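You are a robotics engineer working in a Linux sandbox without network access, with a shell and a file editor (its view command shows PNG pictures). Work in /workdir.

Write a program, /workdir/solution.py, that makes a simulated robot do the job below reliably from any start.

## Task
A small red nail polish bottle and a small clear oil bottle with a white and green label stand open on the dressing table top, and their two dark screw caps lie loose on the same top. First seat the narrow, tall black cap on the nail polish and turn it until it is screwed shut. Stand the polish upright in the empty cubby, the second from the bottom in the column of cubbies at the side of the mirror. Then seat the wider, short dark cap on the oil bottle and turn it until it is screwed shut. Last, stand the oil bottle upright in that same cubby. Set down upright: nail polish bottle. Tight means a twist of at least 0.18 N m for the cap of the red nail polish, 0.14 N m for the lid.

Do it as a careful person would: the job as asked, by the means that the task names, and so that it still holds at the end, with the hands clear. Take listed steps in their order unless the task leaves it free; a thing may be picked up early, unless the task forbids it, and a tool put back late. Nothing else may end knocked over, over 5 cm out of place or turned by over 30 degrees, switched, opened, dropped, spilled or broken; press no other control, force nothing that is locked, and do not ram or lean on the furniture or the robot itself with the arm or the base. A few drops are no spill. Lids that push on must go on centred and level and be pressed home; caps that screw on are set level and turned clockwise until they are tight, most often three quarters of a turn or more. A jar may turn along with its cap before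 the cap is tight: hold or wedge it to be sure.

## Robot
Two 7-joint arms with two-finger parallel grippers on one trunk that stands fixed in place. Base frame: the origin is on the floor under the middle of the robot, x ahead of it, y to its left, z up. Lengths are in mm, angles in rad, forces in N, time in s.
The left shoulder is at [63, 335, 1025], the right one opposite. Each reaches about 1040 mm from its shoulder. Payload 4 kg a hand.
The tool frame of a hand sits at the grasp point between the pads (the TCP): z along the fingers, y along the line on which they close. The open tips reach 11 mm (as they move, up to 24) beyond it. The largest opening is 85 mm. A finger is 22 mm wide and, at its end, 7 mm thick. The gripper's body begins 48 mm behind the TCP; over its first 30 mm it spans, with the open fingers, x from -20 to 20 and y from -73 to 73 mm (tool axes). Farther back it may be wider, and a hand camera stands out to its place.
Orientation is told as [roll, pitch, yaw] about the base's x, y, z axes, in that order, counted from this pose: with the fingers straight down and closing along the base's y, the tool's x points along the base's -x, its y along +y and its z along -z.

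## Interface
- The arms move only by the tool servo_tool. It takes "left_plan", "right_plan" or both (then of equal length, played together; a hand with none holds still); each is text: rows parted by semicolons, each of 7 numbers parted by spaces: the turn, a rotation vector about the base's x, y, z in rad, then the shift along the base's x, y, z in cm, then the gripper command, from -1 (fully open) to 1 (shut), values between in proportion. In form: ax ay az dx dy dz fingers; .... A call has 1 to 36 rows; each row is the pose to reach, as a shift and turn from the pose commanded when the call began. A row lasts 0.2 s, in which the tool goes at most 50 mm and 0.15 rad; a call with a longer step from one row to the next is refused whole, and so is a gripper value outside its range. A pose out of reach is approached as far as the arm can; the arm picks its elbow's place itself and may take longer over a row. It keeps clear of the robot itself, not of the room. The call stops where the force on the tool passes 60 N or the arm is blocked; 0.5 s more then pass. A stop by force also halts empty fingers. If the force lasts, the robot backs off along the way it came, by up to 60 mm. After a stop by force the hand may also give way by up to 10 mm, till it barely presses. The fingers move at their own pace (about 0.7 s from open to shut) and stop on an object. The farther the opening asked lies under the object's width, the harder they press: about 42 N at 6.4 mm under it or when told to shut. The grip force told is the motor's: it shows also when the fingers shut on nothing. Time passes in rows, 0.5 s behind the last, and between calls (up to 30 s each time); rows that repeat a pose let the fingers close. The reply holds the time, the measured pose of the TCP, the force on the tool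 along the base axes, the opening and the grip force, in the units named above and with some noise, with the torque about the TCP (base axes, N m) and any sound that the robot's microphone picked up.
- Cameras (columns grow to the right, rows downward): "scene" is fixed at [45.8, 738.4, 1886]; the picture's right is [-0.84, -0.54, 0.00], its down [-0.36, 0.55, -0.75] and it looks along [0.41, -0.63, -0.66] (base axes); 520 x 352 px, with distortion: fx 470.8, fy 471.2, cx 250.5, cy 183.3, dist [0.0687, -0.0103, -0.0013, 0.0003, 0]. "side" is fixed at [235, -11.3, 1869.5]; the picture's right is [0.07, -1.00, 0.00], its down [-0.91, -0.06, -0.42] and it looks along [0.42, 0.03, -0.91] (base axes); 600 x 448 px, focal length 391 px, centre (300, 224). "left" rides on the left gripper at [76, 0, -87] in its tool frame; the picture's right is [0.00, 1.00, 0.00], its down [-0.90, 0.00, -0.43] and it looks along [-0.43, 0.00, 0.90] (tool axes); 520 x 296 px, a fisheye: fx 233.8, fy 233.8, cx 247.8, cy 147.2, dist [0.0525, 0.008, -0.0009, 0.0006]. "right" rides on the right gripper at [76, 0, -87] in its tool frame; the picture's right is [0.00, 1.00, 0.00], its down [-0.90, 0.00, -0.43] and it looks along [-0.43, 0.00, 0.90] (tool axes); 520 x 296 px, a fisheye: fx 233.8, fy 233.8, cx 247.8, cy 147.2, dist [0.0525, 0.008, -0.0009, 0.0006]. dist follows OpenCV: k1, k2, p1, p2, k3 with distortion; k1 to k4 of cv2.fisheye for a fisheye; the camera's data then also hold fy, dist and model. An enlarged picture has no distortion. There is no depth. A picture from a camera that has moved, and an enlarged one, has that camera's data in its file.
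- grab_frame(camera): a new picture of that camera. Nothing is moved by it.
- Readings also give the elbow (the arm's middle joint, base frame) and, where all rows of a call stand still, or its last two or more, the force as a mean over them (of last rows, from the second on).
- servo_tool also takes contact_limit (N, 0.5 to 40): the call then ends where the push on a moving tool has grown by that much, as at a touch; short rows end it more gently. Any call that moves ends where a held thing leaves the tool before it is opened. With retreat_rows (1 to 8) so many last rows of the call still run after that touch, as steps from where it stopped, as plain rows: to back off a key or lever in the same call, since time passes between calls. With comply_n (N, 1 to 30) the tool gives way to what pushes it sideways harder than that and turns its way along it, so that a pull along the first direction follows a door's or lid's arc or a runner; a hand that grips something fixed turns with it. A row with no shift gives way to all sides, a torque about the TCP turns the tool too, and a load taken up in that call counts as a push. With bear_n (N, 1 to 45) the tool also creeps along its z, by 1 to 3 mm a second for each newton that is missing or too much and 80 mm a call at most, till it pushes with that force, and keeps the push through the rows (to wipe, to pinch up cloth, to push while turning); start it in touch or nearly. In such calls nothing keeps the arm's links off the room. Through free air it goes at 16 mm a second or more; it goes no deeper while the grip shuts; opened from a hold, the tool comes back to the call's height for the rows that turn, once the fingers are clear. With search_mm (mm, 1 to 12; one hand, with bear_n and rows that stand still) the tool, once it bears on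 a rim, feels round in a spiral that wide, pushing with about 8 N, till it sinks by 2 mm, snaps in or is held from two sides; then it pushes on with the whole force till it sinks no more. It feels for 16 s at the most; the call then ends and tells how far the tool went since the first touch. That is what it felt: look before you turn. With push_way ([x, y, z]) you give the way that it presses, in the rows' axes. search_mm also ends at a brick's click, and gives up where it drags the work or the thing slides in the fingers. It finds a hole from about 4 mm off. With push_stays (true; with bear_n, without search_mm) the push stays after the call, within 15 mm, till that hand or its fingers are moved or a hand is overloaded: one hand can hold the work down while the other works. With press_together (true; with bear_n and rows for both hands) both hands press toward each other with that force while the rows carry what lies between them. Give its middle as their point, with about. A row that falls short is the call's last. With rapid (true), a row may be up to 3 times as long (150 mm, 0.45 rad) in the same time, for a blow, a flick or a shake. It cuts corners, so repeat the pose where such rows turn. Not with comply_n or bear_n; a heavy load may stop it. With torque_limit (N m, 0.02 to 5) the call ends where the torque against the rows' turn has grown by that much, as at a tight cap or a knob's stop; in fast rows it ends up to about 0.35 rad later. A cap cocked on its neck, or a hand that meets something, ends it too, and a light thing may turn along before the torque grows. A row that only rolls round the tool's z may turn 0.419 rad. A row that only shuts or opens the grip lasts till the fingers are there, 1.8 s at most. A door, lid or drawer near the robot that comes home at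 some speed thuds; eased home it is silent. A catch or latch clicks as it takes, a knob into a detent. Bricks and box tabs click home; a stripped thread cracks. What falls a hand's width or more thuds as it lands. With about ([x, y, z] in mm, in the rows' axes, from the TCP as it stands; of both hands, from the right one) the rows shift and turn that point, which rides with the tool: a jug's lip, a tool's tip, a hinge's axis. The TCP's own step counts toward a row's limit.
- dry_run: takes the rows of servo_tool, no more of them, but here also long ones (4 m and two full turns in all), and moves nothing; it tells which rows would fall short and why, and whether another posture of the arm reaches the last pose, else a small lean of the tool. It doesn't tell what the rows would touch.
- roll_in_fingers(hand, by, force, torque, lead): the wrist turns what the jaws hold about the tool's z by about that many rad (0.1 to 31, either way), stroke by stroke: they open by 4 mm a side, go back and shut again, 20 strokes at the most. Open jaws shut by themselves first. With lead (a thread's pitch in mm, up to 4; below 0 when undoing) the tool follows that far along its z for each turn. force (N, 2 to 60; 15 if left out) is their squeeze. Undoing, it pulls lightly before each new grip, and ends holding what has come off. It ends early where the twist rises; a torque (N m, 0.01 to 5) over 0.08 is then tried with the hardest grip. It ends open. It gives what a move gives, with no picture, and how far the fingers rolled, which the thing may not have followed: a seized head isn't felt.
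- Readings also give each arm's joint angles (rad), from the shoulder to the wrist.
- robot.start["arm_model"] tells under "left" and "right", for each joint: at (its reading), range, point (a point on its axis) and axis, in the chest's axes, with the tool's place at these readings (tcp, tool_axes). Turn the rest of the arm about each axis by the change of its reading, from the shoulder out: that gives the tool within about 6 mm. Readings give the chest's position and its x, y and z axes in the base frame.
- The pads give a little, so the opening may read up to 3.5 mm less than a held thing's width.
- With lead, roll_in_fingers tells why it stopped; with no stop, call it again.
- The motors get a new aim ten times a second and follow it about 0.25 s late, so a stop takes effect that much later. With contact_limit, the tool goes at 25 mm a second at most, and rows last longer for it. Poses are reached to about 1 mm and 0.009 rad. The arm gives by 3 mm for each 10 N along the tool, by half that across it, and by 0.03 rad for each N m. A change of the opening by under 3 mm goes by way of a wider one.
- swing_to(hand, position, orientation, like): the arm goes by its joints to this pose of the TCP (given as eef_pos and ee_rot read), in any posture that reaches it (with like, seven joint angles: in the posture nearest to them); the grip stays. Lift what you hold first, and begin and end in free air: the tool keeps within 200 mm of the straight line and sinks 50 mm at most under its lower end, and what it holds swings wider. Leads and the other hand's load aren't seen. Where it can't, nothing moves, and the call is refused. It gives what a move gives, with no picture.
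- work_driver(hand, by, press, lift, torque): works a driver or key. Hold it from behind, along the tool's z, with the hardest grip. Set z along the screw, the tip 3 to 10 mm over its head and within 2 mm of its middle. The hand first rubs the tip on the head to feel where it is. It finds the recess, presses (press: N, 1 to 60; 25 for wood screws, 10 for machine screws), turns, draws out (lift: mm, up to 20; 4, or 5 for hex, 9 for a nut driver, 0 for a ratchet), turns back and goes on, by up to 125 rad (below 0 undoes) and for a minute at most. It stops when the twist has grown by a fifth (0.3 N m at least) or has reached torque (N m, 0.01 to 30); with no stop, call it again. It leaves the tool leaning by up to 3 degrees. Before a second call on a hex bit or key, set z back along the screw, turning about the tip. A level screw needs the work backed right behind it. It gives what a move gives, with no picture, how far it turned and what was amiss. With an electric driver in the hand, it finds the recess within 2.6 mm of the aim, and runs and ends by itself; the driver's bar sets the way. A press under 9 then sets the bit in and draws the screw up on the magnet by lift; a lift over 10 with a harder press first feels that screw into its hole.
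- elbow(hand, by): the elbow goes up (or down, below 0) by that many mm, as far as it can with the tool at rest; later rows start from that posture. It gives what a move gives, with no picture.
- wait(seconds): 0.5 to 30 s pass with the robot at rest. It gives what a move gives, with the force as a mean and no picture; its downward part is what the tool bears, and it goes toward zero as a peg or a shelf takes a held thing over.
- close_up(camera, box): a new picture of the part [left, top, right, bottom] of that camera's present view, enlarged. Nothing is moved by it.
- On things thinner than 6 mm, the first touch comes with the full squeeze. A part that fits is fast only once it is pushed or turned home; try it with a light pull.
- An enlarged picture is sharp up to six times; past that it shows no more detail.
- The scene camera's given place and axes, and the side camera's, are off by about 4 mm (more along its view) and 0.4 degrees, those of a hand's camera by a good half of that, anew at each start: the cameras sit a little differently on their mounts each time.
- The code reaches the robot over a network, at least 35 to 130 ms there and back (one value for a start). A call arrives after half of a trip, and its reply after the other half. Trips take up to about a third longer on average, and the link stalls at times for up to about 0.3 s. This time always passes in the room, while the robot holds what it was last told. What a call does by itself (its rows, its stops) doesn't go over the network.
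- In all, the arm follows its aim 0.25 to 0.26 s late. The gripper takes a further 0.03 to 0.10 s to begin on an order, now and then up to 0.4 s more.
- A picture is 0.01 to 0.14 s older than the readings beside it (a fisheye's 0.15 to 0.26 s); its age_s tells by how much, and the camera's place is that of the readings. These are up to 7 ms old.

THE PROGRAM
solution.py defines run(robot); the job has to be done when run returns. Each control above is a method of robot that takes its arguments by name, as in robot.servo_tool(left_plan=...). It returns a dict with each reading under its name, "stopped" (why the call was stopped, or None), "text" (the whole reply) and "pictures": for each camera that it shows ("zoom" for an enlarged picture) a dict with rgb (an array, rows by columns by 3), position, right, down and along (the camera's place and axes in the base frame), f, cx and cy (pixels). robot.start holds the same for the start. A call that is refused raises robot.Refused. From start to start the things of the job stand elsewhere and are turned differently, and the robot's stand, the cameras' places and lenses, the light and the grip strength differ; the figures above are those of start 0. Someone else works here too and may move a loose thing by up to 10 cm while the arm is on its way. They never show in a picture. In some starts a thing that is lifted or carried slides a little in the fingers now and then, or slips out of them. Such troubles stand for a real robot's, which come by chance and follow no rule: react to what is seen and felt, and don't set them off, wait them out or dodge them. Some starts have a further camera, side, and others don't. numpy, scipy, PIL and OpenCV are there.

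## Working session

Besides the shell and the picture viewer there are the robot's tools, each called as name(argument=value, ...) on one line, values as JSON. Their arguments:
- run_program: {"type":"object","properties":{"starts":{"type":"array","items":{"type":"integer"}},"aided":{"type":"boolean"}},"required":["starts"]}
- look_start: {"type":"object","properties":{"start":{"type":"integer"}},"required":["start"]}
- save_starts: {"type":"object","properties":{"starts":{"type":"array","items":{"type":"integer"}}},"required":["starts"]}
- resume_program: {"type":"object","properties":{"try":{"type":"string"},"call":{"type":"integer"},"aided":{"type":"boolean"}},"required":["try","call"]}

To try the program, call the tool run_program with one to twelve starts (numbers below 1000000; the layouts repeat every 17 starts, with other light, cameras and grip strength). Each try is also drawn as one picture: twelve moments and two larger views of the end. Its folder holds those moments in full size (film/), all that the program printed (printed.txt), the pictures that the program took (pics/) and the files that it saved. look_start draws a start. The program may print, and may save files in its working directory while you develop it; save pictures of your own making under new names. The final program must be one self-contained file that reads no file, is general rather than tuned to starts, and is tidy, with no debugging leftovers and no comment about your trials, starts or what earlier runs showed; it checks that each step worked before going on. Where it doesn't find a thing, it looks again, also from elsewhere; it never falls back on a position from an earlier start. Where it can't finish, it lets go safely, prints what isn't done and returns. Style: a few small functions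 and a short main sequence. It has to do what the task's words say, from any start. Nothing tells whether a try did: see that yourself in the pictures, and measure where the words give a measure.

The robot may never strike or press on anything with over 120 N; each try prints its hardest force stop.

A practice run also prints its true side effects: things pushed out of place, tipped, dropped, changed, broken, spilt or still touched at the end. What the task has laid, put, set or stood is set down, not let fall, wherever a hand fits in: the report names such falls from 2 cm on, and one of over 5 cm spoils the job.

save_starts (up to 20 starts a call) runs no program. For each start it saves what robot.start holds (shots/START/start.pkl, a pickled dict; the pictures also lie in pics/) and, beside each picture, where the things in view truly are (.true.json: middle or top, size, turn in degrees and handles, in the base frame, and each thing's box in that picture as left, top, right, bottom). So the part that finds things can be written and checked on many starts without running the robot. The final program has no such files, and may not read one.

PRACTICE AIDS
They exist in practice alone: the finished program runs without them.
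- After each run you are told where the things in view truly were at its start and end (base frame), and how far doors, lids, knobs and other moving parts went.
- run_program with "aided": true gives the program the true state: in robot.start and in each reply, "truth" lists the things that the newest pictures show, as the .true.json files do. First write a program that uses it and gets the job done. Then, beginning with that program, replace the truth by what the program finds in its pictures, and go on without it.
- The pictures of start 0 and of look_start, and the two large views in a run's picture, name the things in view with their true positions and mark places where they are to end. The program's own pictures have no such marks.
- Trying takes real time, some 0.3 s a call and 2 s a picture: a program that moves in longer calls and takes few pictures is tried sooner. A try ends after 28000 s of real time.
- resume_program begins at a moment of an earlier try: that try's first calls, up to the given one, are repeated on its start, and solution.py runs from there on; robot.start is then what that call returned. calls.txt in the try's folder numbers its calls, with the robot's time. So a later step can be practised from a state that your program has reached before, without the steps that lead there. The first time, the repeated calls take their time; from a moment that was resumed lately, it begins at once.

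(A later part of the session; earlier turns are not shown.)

```bash
cd /workdir; cat src/d_plan.py
```

```text
# ---------------------------------------------------------------- room to move

def finger_reach(opening):
    """How far the fingertips stand beyond the tool point."""
    return np.sqrt(57 ** 2 - (opening / 2 - 5) ** 2) - 33.5


def hand_boxes(opening):
    """Boxes round the fingers, the camera and the housings, in the tool's frame."""
    tip, inner = finger_reach(opening), opening / 2
    finger = [[(-11, inner, tip - 18), (11, inner + 9, tip)],
              [(-11, inner, tip - 40), (11, inner + 13, tip - 18)],
              [(-14, inner, tip - 55), (14, inner + 33, tip - 39)],
              [(-18, 0, -92), (18, 65 + opening / 8, tip - 68)]]
    return np.sort(finger + [np.multiply(box, [1, -1, 1]) for box in finger]
                   + [[(-54, -18, -124), (-31, 18, -86)], [(63, -14, -118), (89, 14, -86)],
                      [(89, -14, -118), (100, 14, -98)], [(37, -48, -170), (82, 48, -142)]], axis=1)


@functools.cache
def hand_points(opening):
    return np.concatenate([list(itertools.product(*(np.linspace(a, b, 2 + int(abs(b - a) / 30))
                                                    for a, b in zip(*box)))) for box in hand_boxes(opening)])


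def arm_balls(links):
    """Middles and radii of balls that fill the arm, in each of its postures."""
    shoulder, elbow, wrist, point, axes = links
    balls = np.concatenate([np.linspace(shoulder, elbow, 9), np.linspace(elbow, wrist, 7),
                            np.linspace(wrist, point - 135 * axes[:, :, 2], 7)])
    return balls.reshape(-1, 3), np.repeat([60, 55, 42], np.multiply([9, 7, 7], len(point)))


def box_gaps(points, boxes):
    """Distance of each point from the nearest box."""
    beyond = np.maximum(np.maximum(boxes[:, 0, :, None] - points.T, points.T - boxes[:, 1, :, None]), 0)
    return np.sqrt(np.square(beyond).sum(1).min(0))


def loose_points(rig, ignore):
    """Points all over the clutter and the things that have been seen, but for the one named."""
    return np.vstack([rig.clutter, -UP] + [thing.foot + thing.points for thing in rig.things
                                           if thing.name != ignore and thing.foot is not None])


def obstacles(arm, other, ignore):
    """Balls, as middles and radii, for the trunk and the other arm in a posture, and for all on the table."""
    rig = arm.rig
    links = rig.other(arm).links(other)
    balls, radii = arm_balls(links)
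    hand = links[3] + hand_points(30) @ links[4][0].T
    trunk = rig.from_base(np.linspace([0, 0, 700], [0, 0, 1800], 30))
    loose = loose_points(rig, ignore)
    return [(np.vstack([balls, trunk, hand]), np.concatenate([radii, [40] * len(trunk), [1] * len(hand)])),
            (loose, np.ones(len(loose)))]


def gaps(arm, postures, opening, other, ignore=None, load=NOTHING):
    """The least distance of the arm and its load from the furniture, the rest of the robot and loose things."""
    *_, point, axes = links = arm.links(postures)
    hand, load = (np.concatenate(point[:, None] + points @ axes.swapaxes(1, 2))
                  for points in (hand_points(round(opening)), load))
    balls, radii = arm_balls(links)
    balls, radii = np.vstack([balls, load]), np.append(radii, np.zeros(len(load)))
    yield min(box_gaps(hand, FURNITURE).min(), (box_gaps(balls, FURNITURE) - radii).min())
    for middles, sizes in obstacles(arm, other, ignore):
        gap = ((cdist(balls, middles) - sizes).min(1) - radii).min()
        step, near = np.nonzero(cdist(point - 70 * axes[:, :, 2], middles) - sizes < 200)
        local = np.einsum("ni,nij->nj", middles[near] - point[step], axes[step])
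        yield (box_gaps(local, hand_boxes(opening)) - sizes[near]).min(initial=gap)


def slack(arm, postures, opening, other, ignore=None, load=NOTHING, spare=0.0):
    """1 where the arm has ample room all along the postures, down to 0 where it has none."""
    distances = gaps(arm, postures, opening, other, ignore, load)
    if postures is None or next(distances) < 1.5 + spare:
        return 0.0
    return float(np.clip((min(distances) - spare - 1) / 10, 0, 1))


def ease(postures):
    """1 where the joints keep well off their stops and the wrist is well bent, down to 0."""
    margin = min((postures - JOINT_LOW).min(), (JOINT_HIGH - postures).min(), abs(postures[:, 5]).min() - 0.15)
    return min((margin - 0.07) / 0.1, 1.0)


def along(arm, poses, bend):
    """Postures along straight moves through the poses, or None if the joints can't follow."""
    points, axes = [], []
    for (p, a), (q, b) in zip(poses, poses[1:] or poses):
        turn = cv2.Rodrigues(b @ a.T)[0].ravel()
        steps = np.linspace(0, 1, 2 + int(max(np.linalg.norm(q - p) / 16, np.linalg.norm(turn) / 0.2)))
        points += [p + (q - p) * step for step in steps]
        axes += [cv2.Rodrigues(turn * step)[0] @ a for step in steps]
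    postures = arm.postures(np.array(points), np.array(axes), bend)
    if postures is None or ease(postures) <= 0 or abs(np.diff(postures, axis=0)).max() > 0.5:
        return None
    return postures


def best(options):
    """Of (slack, option) pairs, the first with ample room, else the one with the most."""
    winner = (0.0, None)
    for option in options:
        if option[0] > winner[0]:
            winner = option
        if winner[0] >= 1:
            break
    return winner


def routes(arm, goal):
    """Free ways by the joints to a posture: the straight one first, then ever wider detours."""
    start, other = arm.read("joint angles"), arm.rig.other(arm).read("joint angles")
    least = np.minimum(list(gaps(arm, np.array([start, goal]), arm.opening, other)), 17) - 1

    def free(a, b):
        postures = np.linspace(a, b, 3 + int(abs(b - a).max() / 0.07))[1:]
        return (arm.links(postures)[3][:, 2].min() > TOP + 70
                and all(gap > limit for gap, limit in zip(gaps(arm, postures, arm.opening, other), least)))

    if free(start, goal):
        yield [start, goal]
    for spread in np.linspace(0.1, 0.8, 300):
        detour = (arm.rig.random.normal(size=(2, 7)) * [1, 0.7, 0, 1, 1, 1, 0.5] - [0, 1, 0, 0, 0, 0, 0]) * spread
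        first, second = np.clip([start, goal] + detour, JOINT_LOW + 0.1, JOINT_HIGH - 0.1)
        if free(start, first) and free(second, goal) and free(first, second):
            yield [start, first, second, goal]


def travel(arm, goal):
    """Swing the empty hand to a posture, in hops short enough to keep to the checked way."""
    for attempt, hop in enumerate((0.9, 0.5, 0.9, 0.3, 0.5, 1.2)):
        if all(abs(a - b).max() < limit for a, b, limit
               in zip(arm.links(goal), arm.links(arm.read("joint angles")), (1, 30, 15, 15, 0.05))):
            return
        route = next(itertools.islice(routes(arm, goal), attempt ** 2 // 2, None), None)
        if route is None:
            break
        with contextlib.suppress(Failed):
            for a, b in zip(route, route[1:]):
                for posture in np.linspace(a, b, 2 + int(abs(b - a)[:6].max() / hop))[1:]:
                    arm.swing(posture)
            return
    raise Failed(f"the {arm.name} arm found no free way")


def viewpoint(arm, targets, earlier):
    """A posture from which the hand's camera sees the targets well, away from earlier places."""
    postures = arm.rig.random.uniform([-1.2, -0.5, 0, 0.5, -1.3, 0.3, -2.8], [1.2, 1, 0, 2.3, 1.3, 1.9, 2.8], (20000, 7))
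    *_, point, axes = arm.links(postures)
    camera = point + axes @ arm.camera["position"]
    u, v = np.moveaxis(project(arm.camera, (targets - point[:, None]) @ axes), -1, 0)
    rays = camera[:, None] - targets
    seen = (abs(u - arm.camera["cx"]) < 220) & (v > 15) & (v < FINGER_ROW) & (abs(unit(rays)[..., 2] - 0.73) < 0.23)
    cost = (np.linalg.norm(rays, axis=2).mean(1) / 200 - 8 * seen.mean(1)
            + 0.15 * np.linalg.norm(postures - arm.read("joint angles"), axis=1)
            + 2 * np.exp(-cdist(camera, earlier) / 200).sum(1) + 99 * (point[:, 2] < TOP + 180))
    other = arm.rig.other(arm).read("joint angles")
    for posture in postures[np.argsort(cost)[:300]]:
        if slack(arm, posture, arm.opening, other, spare=40):
            return posture
    raise Failed(f"no place for the {arm.name} hand to look from")


# ---------------------------------------------------------------- choosing grips

def hand_axes(heading, dip):
    """Tool axes for fingers that point along a heading, 'dip' degrees down, the camera on top."""
    cos, sin = np.cos(np.radians(dip)), np.sin(np.radians(dip))
    return turn_z(heading) @ [[sin, 0, cos], [0, -1, 0], [cos, 0, -sin]]


def pad_height(dip):
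    """How low the pads can hold a thing with the fingertips clear of the table."""
    return 4 + PAD_DEPTH * np.sin(np.radians(dip)) + 11 * abs(np.cos(np.radians(dip)))


def way_out(point, axes, thing):
    """Tool points from a grip backward: just clear of the thing, then in free air."""
    short = point - axes[:, 2] * (thing.width / 2 + 42)
    return short, short - 45 * axes[:, 2] * [1, 1, 0] + UP * (70 if point[2] < SHELF else 15)


@dataclass
class Grip:
    """A way to take a thing; with a dip over 90 the hand leans over a lying one, ready to stand it up."""
    arm: Arm
    thing: Thing
    heading: float
    dip: float
    bend: int
    foot: np.ndarray = None

    def __post_init__(self):
        self.aim()

    def aim(self):
        """Go by where the thing was last seen."""
        self.foot = self.thing.foot
        if self.thing.lies:
            self.heading += (np.degrees(np.arctan2(*self.thing.axis[1::-1])) - self.heading + 90) % 180 - 90

    @property
    def opening(self):
        return self.thing.width + 16

    @property
    def axes(self):
        return hand_axes(self.heading, self.dip)

    @property
    def point(self):
        thing, ahead = self.thing, 0
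        if self.dip > 90:
            ahead = max(thing.grip_height, pad_height(self.dip - 90)) - thing.height / 2
        pads = turn_z(self.heading) @ [ahead, 0, max(0 if thing.lies else thing.grip_height, pad_height(self.dip))]
        return self.foot + pads - self.axes[:, 2] * (finger_reach(thing.width) - PAD_DEPTH)

    @property
    def poses(self):
        """The tool's way in; from above, it first turns through a stroke."""
        short, free = way_out(self.point, self.axes, self.thing)
        turns = (STROKE / 2, -STROKE / 2) if self.dip == 90 else (0,)
        return [(free, turn_z(turn) @ self.axes) for turn in turns] + [(short, self.axes), (self.point, self.axes)]

    def postures(self):
        return along(self.arm, self.poses, self.bend)

    @property
    def strain(self):
        """How far the joints are from the middle of their ranges."""
        return np.square(self.postures[-1] - [0, 0, 0, 1.4, 0, self.bend, 0]) @ [0, 0, 0, 2, 0.3, 1, 0.2]

    def slack(self, other=PARKED):
        if self.postures is None or not slack(self.arm, self.postures[:1], self.opening, other, spare=16):
            return 0.0
        return min(ease(self.postures), slack(self.arm, self.postures, self.opening, other, self.thing.name))

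    def goes_on_as(self, other):
        """Whether the other grip is this one, with hand and thing moved together."""
        return ((self.arm, self.bend) == (other.arm, other.bend)
                and abs(self.thing.axis @ self.axes - other.thing.axis @ other.axes).max() < 0.05)


def grips(arms, thing, dips=None, other=PARKED, wanted=bool):
    """The possible grips as (slack, grip), those that suit the joints best first."""
    found = [Grip(arm, thing, heading, dip, bend) for arm in arms for bend in (-1, 1)
             for dip in dips or ((50, 80, 115) if thing.lies else (25, 40, 60))
             for heading in range(-180, 180, 180 if thing.lies else 15)]
    found = [grip for grip in found if wanted(grip) and grip.postures is not None]
    for grip in sorted(found, key=lambda grip: grip.strain + grip.arm.rig.whim()):
        if room := grip.slack(other):
            yield room, grip


def carry_way(grip, point, axes, other=PARKED):
    """(slack, poses) of the lowest good way to bring the gripped thing to just over a tool pose."""
    thing, start = grip.thing, grip.point
    load = (thing.points + grip.foot - start) @ grip.axes

    def option(lift):
        if point[2] > SHELF:
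            over = point + UP * 30
            way = [(start + UP * lift, grip.axes), (over - 120 * unit(axes[:, 2] * [1, 1, 0]), axes), (over, axes)]
        else:
            height = max(start[2], point[2]) + lift
            way = [(np.append(start[:2], height), grip.axes), (np.append(point[:2], height), axes)]
        postures = along(grip.arm, [(start + UP * 5, grip.axes)] + way, grip.bend)
        return slack(grip.arm, postures, thing.width, other, thing.name, load), way

    return best(map(option, (30, 60, 105, 160)))


def plan_carry(rig, thing, targets):
    """A grip, a way and a last grip that bring a thing to be as one of the targets; None if there are none."""
    takes = list(grips(rig.arms, thing))

    def options():
        for target in targets if takes else []:
            puts = grips(rig.arms, target, wanted=lambda put: any(take.goes_on_as(put) for _, take in takes))
            pairs = [(min(a, b), take, put) for b, put in puts for a, take in takes if take.goes_on_as(put)]
            pairs.sort(key=lambda pair: (-pair[0], abs(pair[1].heading - pair[2].heading) > 45,
                                         pair[1].strain + pair[2].strain + rig.whim()))
            for room, take, put in pairs[:12]:
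                way_room, way = carry_way(take, put.point, put.axes)
                yield min(room, way_room), (take, way, put)

    return best(options())[1]


def free_places(rig, thing, room=48):
    """The thing upright at places on the table that are well clear of all else, the nearest first."""
    places = level_grid((FRONT + 50, HUTCH - 40), (RIGHT + 50, LEFT - 50), TOP, 35).reshape(-1, 3)
    places = places[cdist(places, loose_points(rig, thing.name)).min(1) > room]
    places = sorted(places, key=lambda place: np.linalg.norm(place - thing.foot) + 30 * rig.whim())
    return [thing.at(place) for place in places]


def plan_standing_up(rig, thing):
    """A carry that stands a fallen thing up or, failing that, lays it so that the next one can."""
    def ready(pose):
        return any(grips(rig.arms, pose, [115])) and plan_carry(rig, pose, free_places(rig, pose)[:24:3])

    poses = (place.at(place.foot, turn_z(heading)[0])
             for place in free_places(rig, thing, 70)[::3] for heading in range(0, 360, 30))
    if not thing.lies:
        return plan_carry(rig, thing, poses)
    return ready(thing) or plan_carry(rig, thing, itertools.islice(filter(ready, poses), 16))


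def turning_grips(hold):
    """(slack, grip) for the other hand on the cap as it sits on the held bottle, a whole stroke long."""
    arm, bottle, holder = hold.arm.rig.other(hold.arm), hold.thing, hold.postures[-1]
    for offset in (0, 30, -30, 60, -60, 90, -90):
        grip = Grip(arm, bottle.cap.at(hold.foot + UP * bottle.seat), hold.heading + offset, 90, 1)
        (free, first), (_, last), *_ = grip.poses
        postures = along(arm, [(free, last), (free, first), (grip.point, first), (grip.point, last)], 1)
        room = slack(arm, postures, bottle.cap.width + 10, holder, bottle.name)
        if room and grip.postures is not None and slack(arm, grip.postures[:1], grip.opening, holder, spare=16):
            yield min(2.5 * room, ease(postures)), grip  # the hands know each other's place well


def holds(rig, places):
    """(slack, hold, turn): grips for holding the bottle from the side at one of the places and turning its cap."""
    for place, dip in itertools.product(places, HOLD_DIPS):
        for room, hold in grips(rig.arms, place, [dip]):
            turn_room, turn = best(turning_grips(hold))
            if min(room, turn_room) > 0.1:
                yield min(room, turn_room), hold, turn


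def plan_fetch(hold, turn, cap):
    """(slack, (grip, way)) for taking the cap from above and bringing it over the held bottle."""
    holder, mouth = hold.postures[-1], turn.point + UP * (hold.thing.height - hold.thing.seat)

    def option(room, take):
        way_room, way = carry_way(take, mouth, turn.poses[0][1], holder)
        return min(room, 2 * way_room), (take, way)

    takes = grips([turn.arm], cap, [90], holder, lambda grip: grip.bend == 1)
    return (1, None) if hold.thing.capped else best(itertools.starmap(option, itertools.islice(takes, 8)))


def places_to_fetch_from(hold, turn):
    """Free places for the cap, out of the holding hand's way, that the turning hand reaches."""
    for place in free_places(hold.arm.rig, hold.thing.cap)[::2]:
        aside = cdist([place.foot], np.linspace(hold.foot, hold.foot - 250 * hold.axes[:, 2])).min()
        if aside > 90 and plan_fetch(hold, turn, place)[0] >= 1:
            yield place


def work_plans(rig, bottle):
    """(slack, (work, carry)): the grips for the work where all stands, or else a carry that makes it possible."""
    clear_of_edges = min(bottle.foot[0] - FRONT, bottle.foot[1] - RIGHT) > 20
    here = []
    for room, hold, turn in holds(rig, [bottle] * bool(clear_of_edges)):
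        fetch_room, fetch = plan_fetch(hold, turn, bottle.cap)
        here.append((room, hold, turn))
        yield 2 * min(room, fetch_room), ((hold, turn, fetch), None)
    for room, hold, turn in [] if bottle.capped else sorted(here, key=lambda plan: -plan[0])[:3]:
        if carry := plan_carry(rig, bottle.cap, places_to_fetch_from(hold, turn)):
            yield 1.5 * room, (None, carry)
    places = free_places(rig, bottle)
    for cap_stays, some in ((True, places[:40:2]), (False, places)):
        for room, hold, turn in holds(rig, some):
            if cap_stays:
                room = min(room, plan_fetch(hold, turn, bottle.cap)[0])
            if room > 0.7 and (carry := plan_carry(rig, bottle, [hold.thing])):
                yield room, (None, carry)
```

```bash
cd /workdir; cat src/e_work.py; cat dev/debug.py
```

```text
# ---------------------------------------------------------------- looking

def find_dresser(rig):
    """Set the dresser's frame from the pictures; the hands turn and look again if it is not clear."""
    pics = [rig.reading["pictures"][name] for name in ("left", "right", "scene")]
    for turn in (0.7, -1.4, 0.0):
        fit, pose = fit_dresser(pics, rough_dresser_pose(pics))
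        if fit > 0.27:
            rig.overview = [dict(pic) for pic in pics]
            rig.reframe(pose, rig.overview)
            return
        for arm in rig.arms:
            arm.slide(UP * 30, UP * turn)
            pics.append(arm.picture())
    raise Failed("the dresser was not found")


def look(arm, thing, reach, fitter=fit_thing):
    """Find the thing in a close-up of the place where it was, and tell how far off that place it is."""
    arm.rig.call("wait", seconds=0.5)  # a picture is older than its readings, so the hand must be at rest
    pic = arm.close_up(thing.foot + thing.middle, reach + thing.height / 2 + 15)
    fit, seen = fitter(pic, thing, reach)
    DEBUG.look(arm, thing, pic, fit, seen, fitter)
    if fit < thing.least_fit:
        raise Failed(f"the {thing.name} is not where it was expected")
    shift = seen.foot - thing.foot
    thing.foot, thing.axis, thing.capped = seen.foot, seen.axis, seen.capped
    return shift


def view_table(arm, earlier):
    """Close-ups of the whole top from a new viewpoint."""
    make_way(arm)
    travel(arm, viewpoint(arm, table_grid(140).reshape(-1, 3)[:12], earlier))
    return [arm.close_up(np.array([(FRONT + HUTCH) / 2, y, TOP + 15]), 200)
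            for y in np.linspace(RIGHT + 130, LEFT - 160, 3)]


def confirm(arm, thing, views, grid):
    """Look closely at the likeliest places for the thing; its foot stays None if it is at none."""
    may_lie = thing.lost_at is not None or len(views) > 2
    guises = thing.guises(20) if may_lie else [thing.at(None)]
    fits = np.max([np.mean([grid_fits(pics, guise, grid) for pics in views], axis=0) - 0.03 * guise.lies
                   for guise in guises if guise.capped == thing.capped], axis=0)
    if thing.lost_at is not None:
        fits -= np.linalg.norm((grid - thing.lost_at)[..., :2], axis=2) / 2500
    fits[KDTree(loose_points(arm.rig, thing.name)).query(grid + UP * 10)[0] < 8] = -1
    for _ in range(3):
        thing.foot = grid.reshape(-1, 3)[fits.argmax()]
        DEBUG.say('likely', thing.name, thing.foot, fits.max())
        with contextlib.suppress(Failed):
            look(arm, thing, 18, recognise)
            return
        fits[np.linalg.norm(grid - thing.foot, axis=2) < 25] = -1
    thing.foot = None


def survey(rig):
    """Find the things on the table and what else lies there, from as many viewpoints as it takes."""
    everything = rig.bottles + [bottle.cap for bottle in rig.bottles]
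    for thing in everything:
        thing.foot = thing.foot if thing.shelved else None
    views = []
    for arm in rig.arms * 3:
        views.append(view_table(arm, [pics[0]["position"] for pics in views] or NOTHING))
        if len(views) == 2:
            pics = sum(views, rig.overview)
            rig.reframe(fit_dresser(pics, np.zeros(3), (5.0, 2.0, 1.0))[1], pics)
        for thing in everything:
            if len(views) > 1 and thing.foot is None and thing in rig.things:
                confirm(arm, thing, views, table_grid(3.0))
        missing = [thing.name for thing in rig.things if thing.foot is None]
        if not missing:
            rig.clutter = find_clutter(sum(views, []), [thing for thing in rig.things if not thing.shelved])
            return
    raise Failed(f"the {missing[0]} was not found")


def search_cubby(rig, bottle):
    """Look for the bottle in the cubby, from where a hand would reach for a thing in front of it."""
    bottle.foot, front = None, bottle.at(np.array([HUTCH - 20, 0, SHELF]))
    for _, grip in itertools.islice(grips(rig.arms, front, [25], wanted=lambda grip: abs(grip.heading) < 40), 4):
        approach(grip)
        views = [[grip.arm.close_up(np.array([0, 0, SHELF + 40]), 130)]]
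        confirm(grip.arm, bottle, views, level_grid((HUTCH, WALL - 20), (-HALF_CUBBY, HALF_CUBBY), SHELF, 3.0))
        if bottle.shelved:
            return


# ---------------------------------------------------------------- handling

def make_way(arm):
    """Park the other arm; this one goes first if it stands in its way."""
    try:
        travel(arm.rig.other(arm), PARKED)
    except Failed:
        travel(arm, PARKED)
        travel(arm.rig.other(arm), PARKED)


def approach(grip):
    """Bring the open hand to where a grip begins."""
    arm = grip.arm
    if arm.rig.other(arm).grip is None:
        make_way(arm)
    arm.fingers(grip.opening)
    travel(arm, grip.postures[0])


def measure(grip, thing):
    """Measure where the thing is, from where a grip begins."""
    arm, first = grip.arm, grip.arm.axes
    look(arm, thing, 16)
    if grip.dip == 90:  # a second look with the hand turned cancels the camera's own offset
        arm.move(*grip.poses[1])
        offset = np.linalg.solve((arm.axes - first)[:2, :2], look(arm, thing, 8)[:2])
        DEBUG.say('offset', offset)
        if np.linalg.norm(offset) > 7:
            raise Failed(f"the {thing.name} has moved")
        thing.foot = thing.foot - np.append(arm.axes[:2, :2] @ offset, 0)


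def grasp(grip):
    """Take the thing with full force, after a last look at it."""
    arm, thing = grip.arm, grip.thing
    approach(grip)
    measure(grip, thing)
    grip.aim()
    arm.grip = grip
    arm.move(*grip.poses[-2])
    if np.linalg.norm(look(arm, thing, 10)) > 7:
        raise Failed(f"the {thing.name} has moved")
    if grip.dip != 90:
        grip.aim()
    arm.move(grip.point, grip.axes, step=10, contact_limit=6)
    arm.fingers(0)
    check_grip(arm)
    thing.foot = centred(arm, grip.foot)


def centred(arm, foot):
    """The foot of a held thing, moved to midway between the fingers."""
    return foot - arm.axes[:, 1] * ((foot - arm.point) @ arm.axes[:, 1]) * [1, 1, 0]


def holds_something(arm):
    return arm.opening == 0 and arm.read("gripper_width") > 4


def check_grip(arm):
    if not -6 < arm.read("gripper_width") - arm.grip.thing.width < 2.5:
        raise Failed(f"the {arm.name} hand does not hold the {arm.grip.thing.name}")


def follow(arm, way):
    """Carry the held thing through the poses, noting the way back."""
    for point, axes in way:
        arm.trail.append((arm.point, arm.axes))
        arm.move(point, axes)
        check_grip(arm)


def touch_down(arm, height, beyond=7):
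    """Lower the held thing until it bears on something, which is expected at this height of the tool."""
    while arm.point[2] > height - beyond and holds_something(arm):
        before = arm.point[2]
        stopped = arm.slide(-UP * min(24, before - height + beyond + 1), step=0.7, contact_limit=2)
        DEBUG.say('touch', stopped, arm.point[2] - height, arm.read('gripper_width'))
        if stopped and holds_something(arm) and (arm.point[2] < height + 2 or before - arm.point[2] < 1.5):
            return
    raise Failed(f"the {arm.grip.thing.name} was not set down")


def release(arm):
    """Open the hand and draw it back the way such a grip comes in."""
    grip, arm.grip, arm.trail = arm.grip, None, []
    arm.fingers(grip.opening)
    for point in way_out(arm.point, arm.axes, grip.thing):
        arm.slide(point - arm.point, step=15)


def put_back(arm):
    """Set what the hand still carries down where it came from; it may hang lower than it did."""
    (point, _), *way = arm.trail
    for pose in way[::-1]:
        arm.move(*pose, contact_limit=5)
    touch_down(arm, point[2])


def let_go(rig):
    """Put back what is still carried, and free both hands, the upper one first."""
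    for arm in sorted((arm for arm in rig.arms if arm.grip), key=lambda arm: -arm.grip.dip):
        if arm.trail:
            with contextlib.suppress(Failed):
                if holds_something(arm):
                    put_back(arm)
            arm.grip.thing.lost_at = arm.point
        release(arm)


def carry(plan):
    """Set a thing down as planned, and see that it rests there as it should."""
    if not plan:
        raise Failed("no way was found to bring the things to where they are needed")
    take, way, put = plan
    thing = take.thing
    DEBUG.say('carry', thing.name, take, put)
    grasp(take)
    follow(take.arm, carry_way(take, put.point, put.axes)[1] or way)
    touch_down(take.arm, put.point[2])
    thing.foot, thing.axis, thing.lost_at = put.foot, put.thing.axis, put.foot
    release(take.arm)
    look(take.arm, thing, 24, recognise)
    if put.thing.upright and not thing.upright:
        raise Failed(f"the {thing.name} has fallen over")
    thing.lost_at = None if thing.upright else thing.foot


# ---------------------------------------------------------------- screwing a cap on

def arrange(rig, bottle):
    """Bring bottle and cap to where one hand can hold the bottle and the other can fetch and turn the cap."""
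    for _ in range(5):
        work, first = best(work_plans(rig, bottle))[1] or (None, None)
        if work:
            return work
        carry(first)
    raise Failed(f"the {bottle.name} and its cap could not be brought within reach")


def seat(take, way, mouth):
    """Fetch the cap, lower it on the neck and feel round till it has sunk over it; mouth() is the neck's top."""
    arm, axes = take.arm, way[-1][1]
    grasp(take)
    reach = axes @ arm.axes.T @ (take.thing.foot - arm.point)
    DEBUG.say('in hand', reach)
    follow(arm, carry_way(take, mouth() - reach, axes, arm.rig.other(arm).read("joint angles"))[1] or way)
    rim = (mouth() - reach)[2]
    for radius in (2.5, 3.5, 5.0):
        arm.move(np.append((mouth() - reach)[:2], rim + 9), step=10)
        touch_down(arm, rim, beyond=17)
        rim = max(rim, arm.point[2])
        if arm.point[2] > rim - 3.2:
            arm.play([(np.zeros(3), np.zeros(3))] * 3, bear_n=3, search_mm=radius)
            check_grip(arm)
        DEBUG.say('seat', radius, arm.point - mouth() + reach, rim - (mouth() - reach)[2], arm.rig.reading['stopped'])
        if arm.point[2] < rim - 3.2:
            arm.trail = []
            return
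    raise Failed("the cap did not sink over the neck")


def felt_twist(arm):
    """The clockwise twist that the hand puts on the cap, as a mean over some readings."""
    return np.mean([arm.rig.call("wait", seconds=0.5)[f"{arm.name}_wrist_torque"][2] for _ in range(6)])


def regrip(turn, mouth):
    """Open a little, turn back to the start of a stroke, and take the cap again."""
    arm, arm.grip = turn.arm, turn
    arm.fingers(turn.thing.width + 10)
    arm.move(np.append(mouth()[:2], turn.point[2] + 1), turn.poses[0][1])
    arm.fingers(0)
    check_grip(arm)


def tighten(turn, mouth, twist):
    """Turn the seated cap clockwise till it takes well over the twist."""
    arm, felt = turn.arm, []
    for _ in range(8):
        regrip(turn, mouth)
        stopped = arm.slide(np.zeros(3), -UP * np.radians(STROKE), bear_n=3, torque_limit=0.08)
        DEBUG.say('stroke', stopped, (arm.point - mouth())[:2], arm.point[2] - turn.point[2], arm.read('wrist_torque'), arm.read('gripper_width'))
        if stopped:
            break
    for _ in range(3):
        regrip(turn, mouth)
        for _ in range(10):
            arm.slide(np.zeros(3), -UP * np.clip(1.6 * twist - max(felt[-1:] or [0]), 0.06, 0.15))
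            felt.append(felt_twist(arm))
            DEBUG.say('twist', felt[-1], arm.read('ft_force'), arm.read('grasp_force'))
            if felt[-1] > 1.4 * twist:
                return
        if np.mean(sorted(felt)[-3:]) > 1.15 * twist:
            return
    raise Failed(f"the {turn.thing.name} took only {max(felt):.2f} N m")


def screw_shut(rig, bottle):
    """One hand holds the bottle; the other seats the cap, unless it is on already, and turns it."""
    hold, turn, fetch = arrange(rig, bottle)
    DEBUG.say('plan', hold, turn, fetch and fetch[0])
    grasp(hold)
    turn.foot = bottle.foot + UP * bottle.seat
    approach(turn)
    measure(turn, bottle)
    DEBUG.say('in holder', (bottle.foot - hold.arm.point) @ hold.arm.axes)
    mouth = hold.arm.rider(centred(hold.arm, bottle.foot) + UP * bottle.height)
    if fetch:
        seat(*fetch, mouth)
        bottle.capped, mouth = True, hold.arm.rider(turn.arm.point)
    tighten(turn, mouth, bottle.twist)
    bottle.tight = True
    let_go(rig)


def shelve(rig, bottle):
    """Stand the bottle in the cubby: the first one to a side, the second as far from it as is easy."""
    taken = [thing.foot[1] for thing in rig.things if thing.shelved]
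    sides = np.sign(taken[0]) * np.array([-25, -15, -35, -45]) if taken else (45, 35, -45, -35)
    places = [bottle.at(np.array([HUTCH + depth, y, SHELF])) for depth in (52, 42, 32) for y in sides]
    if not bottle.shelved:
        carry(plan_carry(rig, bottle, places))


def check_shelved(rig, bottle):
    """See that the bottle still stands in the cubby; one that was found elsewhere is put back first."""
    shelve(rig, bottle)
    bottle.lost_at = bottle.foot
    search_cubby(rig, bottle)
    if not (bottle.shelved and bottle.upright):
        raise Failed(f"the {bottle.name} does not stand in the cubby")
    bottle.lost_at = None


# ---------------------------------------------------------------- the job

def take_stock(rig):
    """Look afresh, first in the cubby for what was lost there, and stand up what has fallen over."""
    for thing in rig.things:
        if thing.lost_at is not None and thing.lost_at[2] >= SHELF:
            search_cubby(rig, thing)
    survey(rig)
    for thing in rig.things:
        for _ in range(4):
            if not thing.upright:
                carry(plan_standing_up(rig, thing))


def attempt(rig, step, bottle):
    """Do a step; if it goes wrong, let go, take stock and try again."""
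    for rig.failures in range(8):
        try:
            if rig.failures or bottle.foot is None:
                take_stock(rig)
            return step(rig, bottle)
        except Failed as why:
            print(f"Trying again: {why}.")
            DEBUG.failed(rig)
            let_go(rig)
    raise Failed("it failed again and again")


def run(robot):
    polish, oil = make_bottles()
    rig = Rig(robot, [polish, oil])
    steps = {"screw the nail polish shut": (screw_shut, polish),
             "stand the nail polish in the cubby": (shelve, polish),
             "screw the oil bottle shut": (screw_shut, oil),
             "stand the oil bottle in the cubby": (shelve, oil),
             "see the nail polish stand beside it": (check_shelved, polish)}
    try:
        find_dresser(rig)
        for name in list(steps):
            attempt(rig, *steps[name])
            DEBUG.say('done', name)
            del steps[name]
    except Failed as why:
        print(f"Not done: {'; '.join(steps)} ({why}).")
    with contextlib.suppress(Failed):
        for arm in rig.arms:
            make_way(arm)
    DEBUG.end(rig)


class DEBUG:
    import time, pickle
    rig = None; t0 = time.time(); n = 0; log = open('log.txt', 'w', buffering=1); looks = []; step = 0
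    full = open('full.txt', 'w', buffering=1)
    NAMES = {'nail polish': 'nail polish bottle', 'tall cap': 'cap of the red nail polish', 'oil bottle': 'oil dropper bottle', 'short cap': 'lid'}
    @staticmethod
    def f(v):
        if isinstance(v, Grip): return f'<{v.arm.name} {v.foot.round()[:2]} h{v.heading:.0f} d{v.dip} b{v.bend}>'
        if isinstance(v, np.ndarray): return str(np.round(v, 2).tolist())
        if isinstance(v, float): return '%.3f' % v
        return str(v)[:260]
    @staticmethod
    def say(*a):
        print('#%d %.0fs r%.0f' % (DEBUG.n, DEBUG.rig.reading['time_s'], DEBUG.time.time() - DEBUG.t0), *map(DEBUG.f, a), file=DEBUG.log)
    @staticmethod
    def look(arm, thing, pic, fit, seen, fitter=None):
        T = [(arm.rig.from_base(t['centre']), t.get('tilt')) for t in arm.rig.reading.get('truth', []) if t['name'] == DEBUG.NAMES[thing.name] and t['centre'][2] < 1250]
        k = len(DEBUG.looks); DEBUG.looks.append(k); foot = seen.foot
        DEBUG.say('look%d' % k, arm.name, thing.name, fit, foot, 'moved', (foot - thing.foot)[:2], *(('err', (foot - T[0][0])[:2], T[0][0][2], T[0][1]) if T else ()), *(('axis', seen.axis) if not seen.upright else ()), 'capped' * seen.capped, 'REC' * (fitter is recognise))
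        DEBUG.pickle.dump((pic, DEBUG.flat(thing), DEBUG.flat(seen), fit, T), open('look%02d.pkl' % k, 'wb'))
    @staticmethod
    def failed(rig):
        import sys, traceback
        e = sys.exc_info(); DEBUG.say('FAILED', e[1], [f.name for f in traceback.extract_tb(e[2])][1:])
    @staticmethod
    def end(rig):
        DEBUG.say('end')
    @staticmethod
    def flat(t):
        return dict(name=t.name, foot=t.foot, axis=t.axis, capped=t.capped, tight=t.tight, lost_at=t.lost_at)
    @staticmethod
    def checkpoint(rig):
        DEBUG.pickle.dump(dict(step=DEBUG.step, things=[DEBUG.flat(t) for b in rig.bottles for t in (b, b.cap)], start=DEBUG.start,
                               rig={k: getattr(rig, k) for k in ('axes', 'origin', 'clutter', 'overview', 'failures')}, openings=[a.opening for a in rig.arms],
                               reading={k: v for k, v in rig.reading.items() if k != 'pictures'}), open('ck%03d.pkl' % DEBUG.n, 'wb'))


_call = Rig.call
def _logged(self, control, **k):
    DEBUG.rig = self
    try:
        r = _call(self, control, **k)
    except Failed as e:
        DEBUG.say('   refused:', e, k.get('hand'), *(a.read('joint angles') for a in self.arms), np.array(k.get('like', 0))); raise
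    DEBUG.n += 1
    short = {a: (v.split(';')[-1] + ' x%d' % len(v.split(';')) if isinstance(v, str) and ';' in v else np.round(v, 2).tolist() if isinstance(v, list) else v) for a, v in k.items()}
    print('#%d' % DEBUG.n, control, short, '\n   ', r['text'].replace('\n', ' | ')[:1500], file=DEBUG.full)
    if r.get('stopped') and control in ('servo_tool', 'swing_to') and not {'contact_limit', 'bear_n'} & set(k): DEBUG.say('   stopped:', r['stopped'])
    if control == 'swing_to':
        a = self.arms[k['hand'] == 'right']; d = abs(a.read('joint angles') - k['like']).max()
        if d > 0.3: DEBUG.say('   swing off', a.name, a.read('joint angles'), np.array(k['like']))
    return r
Rig.call = _logged
_init = Rig.__init__
def _i(self, robot, things):
    DEBUG.start = dict(robot.start); DEBUG.rig = self; _init(self, robot, things)
Rig.__init__ = _i
_attempt, _take_stock = attempt, take_stock
def attempt(rig, *a):
    DEBUG.checkpoint(rig); _attempt(rig, *a); DEBUG.step += 1
def take_stock(rig, *a):
    DEBUG.checkpoint(rig); _take_stock(rig, *a)
```

```bash
cd /workdir; pgrep -af python; grep -c case /tmp/r1.txt; grep -v "^case" /tmp/r1.txt | grep -v "| \(nail\|oil\) .*lift.* t[0-9]*$" | head -20; cat dev/t_rand.py; cat dev/sv.py dev/looks.py dev/t_lie.py dev/x_flip.py dev/ed.py dev/base.py
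```

```text
5715 timeout 2400 python3 dev/t_rand.py 1 60
41
     FAILED no carry t64
     FAILED no carry t67
import sys; sys.path.insert(0,'/workdir/dev')
from t_plan import *
R=np.random.default_rng(int(sys.argv[1]))
for i in range(int(sys.argv[2])):
    s=R.integers(17); rig,things=setup(s)
    for t in things:
        if t.cap is None and R.random()<0.6: continue
        while True:
            t.foot=np.array([R.uniform(-345,-85),R.uniform(-70,330),TOP]) if t.cap else t.foot+np.append(R.uniform(-70,70,2),0)
            if cdist(t.foot+t.points,loose_points(rig,t.name)).min()>25 and t.foot[0]>-350 and t.foot[1]>-95 and t.foot[0]<-80: break
            if t.cap is None: t.foot=np.array([-299,241 if 'tall' in t.name else 1,TOP])
    print('case',s,[t.foot[:2].round().tolist() for t in things],flush=True); whole(rig,things)
import sys,time,glob,pickle; sys.path.insert(0,'/workdir/dev')
from data import load
import os
exec(''.join(open(f).read() for f in sorted(glob.glob('/workdir/src/*.py'))))
SETS=sorted(glob.glob('/workdir/runs/01[234]_start*/survey.pkl'),key=lambda f:int(f.split('start')[1].split('/')[0]))
def get(f):
    s=int(f.split('start')[1].split('/')[0]); D=pickle.load(open(f,'rb')); d,T,R,o=load(s%17)
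    p=D['pose']; A=turn_z(p[2]); O=np.array([*p[:2],0])
    base=[[seen_from(P,-O@A,A.T) for P in V] for V in D['views']]
    true=[[seen_from(P,o,R) for P in V] for V in base]
    f3=lambda c:(np.array(c)-o)@R*[1,1,0]+UP*TOP
    feet=[f3(T['nail polish bottle']['centre']),np.array([-299,241,TOP]),f3(T['oil dropper bottle']['centre']),np.array([-289,1,TOP])]
    return s,D,base,true,feet,R,o
import sys; sys.path.insert(0,'/workdir/dev')
from fine import *
d=sys.argv[1]; sel=[int(a) for a in sys.argv[2:]]; ims=[]
for f in sorted(glob.glob(d+'/look*.pkl')):
    k=int(f.split('look')[-1][:-4])
    if sel and k not in sel: continue
    P,old,seen,fit,T=pickle.load(open(f,'rb'))
    im=ov(P,Thing(**seen),250); cv2.putText(im,f'{k} {fit:.2f}',(2,14),0,.5,(255,255,0)); ims.append(im)
ims+=[0*ims[0]]*(-len(ims)%6)
cv2.imwrite('/tmp/m.png',np.vstack([np.hstack(ims[i:i+6]) for i in range(0,len(ims),6)])[...,::-1])
import sys; sys.path.insert(0,'/workdir/dev')
from t_plan import *
R=np.random.default_rng(int(sys.argv[1])); bad=0
for i in range(int(sys.argv[2])):
    s=R.integers(17); rig,things=setup(s); k=R.integers(4); t=things[k]
    if k in (0,2): t.wear(things[k+1]); rig.things.remove(things[k+1])
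    if k>1: rig.things.remove(things[0]); rig.things.remove(things[1])
    while True:
        t.foot=np.array([R.uniform(-345,-110),R.uniform(-90,330),TOP]); h=round(R.uniform(0,360)); t.axis=turn_z(h)[:,0]
        if cdist(t.foot+t.points,loose_points(rig,t.name)).min()>8: break
    t0=time.time(); OUT.clear(); head=f'{s} {t.name} {t.foot.round()[:2]} h{h}'
    try:
        for _ in range(3):
            if t.lies: carry(t,plan_standing_up(rig,t))
        print(head,len(OUT),t.lies,[o.split()[-1] for o in OUT],'t%.0f'%(time.time()-t0),flush=True)
    except Failed as e: print(head,'FAILED',len(list(grips(rig.arms,t))),'t%.0f'%(time.time()-t0),flush=True)


def lay(rig, thing, axis_of):
    poses = (place.at(place.foot, axis) for place in free_places(rig, thing, 70)[::3] for axis in axis_of)
    return plan_carry(rig, thing, poses)


_run = run
def run(robot):
    polish, oil = make_bottles()
    rig = Rig(robot, [polish, oil])
    find_dresser(rig); take_stock(rig)
    for cap in (oil.cap, polish.cap):
        try:
            H = [turn_z(h)[0] for h in range(0, 360, 30)]
            def ready(pose):
                return any(grips(rig.arms, pose, [115])) and plan_carry(rig, pose, [p.at(p.foot, -UP) for p in free_places(rig, pose)[:24:3]])
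            poses = (place.at(place.foot, axis) for place in free_places(rig, cap, 70)[::3] for axis in H)
            plan = plan_carry(rig, cap, itertools.islice(filter(ready, poses), 16))
            want = plan[2].thing.axis
            carry(plan)
            if cap.axis @ want < 0: cap.axis = -cap.axis
            carry(ready(cap) or None)
        except Failed as e:
            DEBUG.failed(rig); let_go(rig)
    for t in (oil.cap, polish.cap): t.lost_at = t.foot
    try:
        survey(rig)
        for t in (oil.cap, polish.cap):
            t.axis = -UP
            g = next(grips(rig.arms, t, [90]))[1]; approach(g); look(g.arm, t, 10, recognise); t.axis = -UP
        for t in (oil.cap, polish.cap):
            for _ in range(4):
                if not t.upright: carry(plan_standing_up(rig, t))
    except Failed as e:
        DEBUG.failed(rig); let_go(rig)
    DEBUG.end(rig)
def rep(p,a,b):
    s=open(p).read(); assert s.count(a)==1,(p,a,s.count(a)); open(p,'w').write(s.replace(a,b))
def cut(p,a,b,new):
    s=open(p).read(); i=s.index(a); j=s.index(b,i) if b else len(s); open(p,'w').write(s[:i]+new+s[j:])
A,B1,B,C,D,W,G=['/workdir/'+f for f in ('src/a_head.py','src/b_vision.py','src/b_vision2.py','src/c_robot.py','src/d_plan.py','src/e_work.py','dev/debug.py')]
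import pickle, time, os
import numpy as np, cv2
from scipy.spatial.transform import Rotation as Rot
DOWN = np.diag([-1., 1., -1.])
def unit(v): v=np.asarray(v,float); return v/np.linalg.norm(v)
def aim(head, dip, cam_up=True):
    """tool axes: heading (deg), dip below horizontal (deg)"""
    h,d=np.radians([head,dip])
    z=np.array([np.cos(h)*np.cos(d),np.sin(h)*np.cos(d),-np.sin(d)])
    x=np.array([np.cos(h)*np.sin(d),np.sin(h)*np.sin(d),np.cos(d)])
    if not cam_up: x=-x
    return np.column_stack([x,np.cross(z,x),z])
class Bot:
    def __init__(s, robot):
        s.r=robot; s.last=dict(robot.start); s.grip={'left':-1.,'right':-1.}; s.n=0
    def call(s,name,quiet=False,**k):
        o=getattr(s.r,name)(**k); s.last.update(o)
        return o
    def pose(s,h):
        return np.array(s.last[h+'_eef_pos']), Rot.from_euler('xyz',s.last[h+'_ee_rot']).as_matrix()@DOWN
    def swing(s,h,p,R,like=None):
        k={} if like is None else dict(like=[float(v) for v in like])
        return s.call('swing_to',hand=h,position=[float(v) for v in p],orientation=[float(v) for v in Rot.from_matrix(R@DOWN).as_euler('xyz')],**k)
    def move(s,h,p=None,R=None,g=None,step=30,turn=.12,hold=0,**k):
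        p0,R0=s.pose(h)
        d=np.zeros(3) if p is None else np.asarray(p,float)-p0
        rv=np.zeros(3) if R is None else Rot.from_matrix(R@R0.T).as_rotvec()
        if g is not None: s.grip[h]=g
        n=max(1,int(np.ceil(max(np.linalg.norm(d)/step,np.linalg.norm(rv)/turn))))
        n=min(n,36-hold)
        rows=[np.r_[rv*t,d*t/10,s.grip[h]] for t in list(np.arange(1,n+1)/n)+[1]*hold]
        return s.call('servo_tool',**{h+'_plan':';'.join(' '.join('%.4f'%v for v in r) for r in rows)},**k)
    def pic(s,cam,box=None,name=None):
        o=s.call('grab_frame',camera=cam) if box is None else s.call('close_up',camera=cam,box=[int(v) for v in box])
        P=o['pictures'][cam if box is None else 'zoom']
        if name:
            cv2.imwrite(name+'.png',P['rgb'][...,::-1]); pickle.dump((P,{k:v for k,v in s.last.items() if k!='pictures'}),open(name+'.pkl','wb'))
        return P
def project(P,X):
    X=np.atleast_2d(X)-P['position']
    c=X@np.column_stack([P['right'],P['down'],P['along']])
    r=np.hypot(c[:,0],c[:,1])+1e-9
    if P.get('model')=='fisheye':
        t=np.arctan2(r,c[:,2]);k=P['dist']
        sc=t*(1+k[0]*t**2+k[1]*t**4+k[2]*t**6+k[3]*t**8)/r
    else:
        sc=1/c[:,2]
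        if 'dist' in P:
            q=(r*sc)**2;k=P['dist']; sc=sc*(1+k[0]*q+k[1]*q*q)
    return np.column_stack([P['cx']+P['f']*c[:,0]*sc,P['cy']+P.get('fy',P['f'])*c[:,1]*sc])
from scipy.optimize import least_squares
def chain(start,h,q):
    m=start['arm_model'][h]; R=np.eye(3); t=np.array(start['chest position']); pts=[]; axs=[]
    for a,p,d in zip(np.array(m['axis']),np.array(m['point']),np.asarray(q)-m['at']):
        pts.append(R@p+t); axs.append(R@a)
        Q=cv2.Rodrigues(a*d)[0]; t=t+R@(p-Q@p); R=R@Q
    return np.array(pts),R@np.array(m['tcp'])+t,R@np.array(m['tool_axes']).T
def ik(start,h,p,R,seeds=None,margin=.1):
    m=start['arm_model'][h]; lo,hi=np.array(m['range']).T+np.array([[margin],[-margin]])
    def res(q):
        pts,t,Q=chain(start,h,q)
        return np.r_[t-p,300*cv2.Rodrigues(Q@R.T)[0].ravel(),1.0*q[2]]
    out=[]
    for s in seeds or [[0,.5,0,1.5,a,b,c] for a,b,c in [(0,1,0),(0,-1,0),(1.5,-1,-1.5),(-1.5,-1,1.5),(1.5,1,-1.5),(-1.5,1,1.5),(0,1,2),(0,1,-2)]]:
        r=least_squares(res,np.clip(s,lo+1e-3,hi-1e-3),bounds=(lo,hi),max_nfev=40)
        out.append((np.linalg.norm(r.fun[:6]),r.x))
    out.sort(key=lambda e:(e[0]>2,abs(e[1][2])+.1*abs(e[1][4])+.1*abs(e[1][6])))
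    return out[0]
def ik2(h,p,R,flip):
    s=1 if h=='right' else -1
    S=np.array([60,-330*s,1024.8]); w=p-309.5*R[:,2]-S
    d=np.linalg.norm(w); c=(d*d-420.8**2-314.4**2)/(2*420.8*314.4)
    if abs(c)>1: return None
    q4=np.arccos(c); az=np.arctan2(w[1],w[0])
    q2=np.arctan2(np.hypot(*w[:2]),w[2])-np.arctan2(314.4*np.sin(q4),420.8+314.4*c)
    a,b,g=(Rot.from_euler('ZY',[az,q2+q4]).inv()*Rot.from_matrix(R@np.diag([-1,-1,1]))).as_euler('ZYZ')
    if flip: a,b,g=a-np.copysign(np.pi,a),-b,g-np.copysign(np.pi,g)
    return np.array([s*az,q2,0,q4,-s*a,b,-s*g])
```

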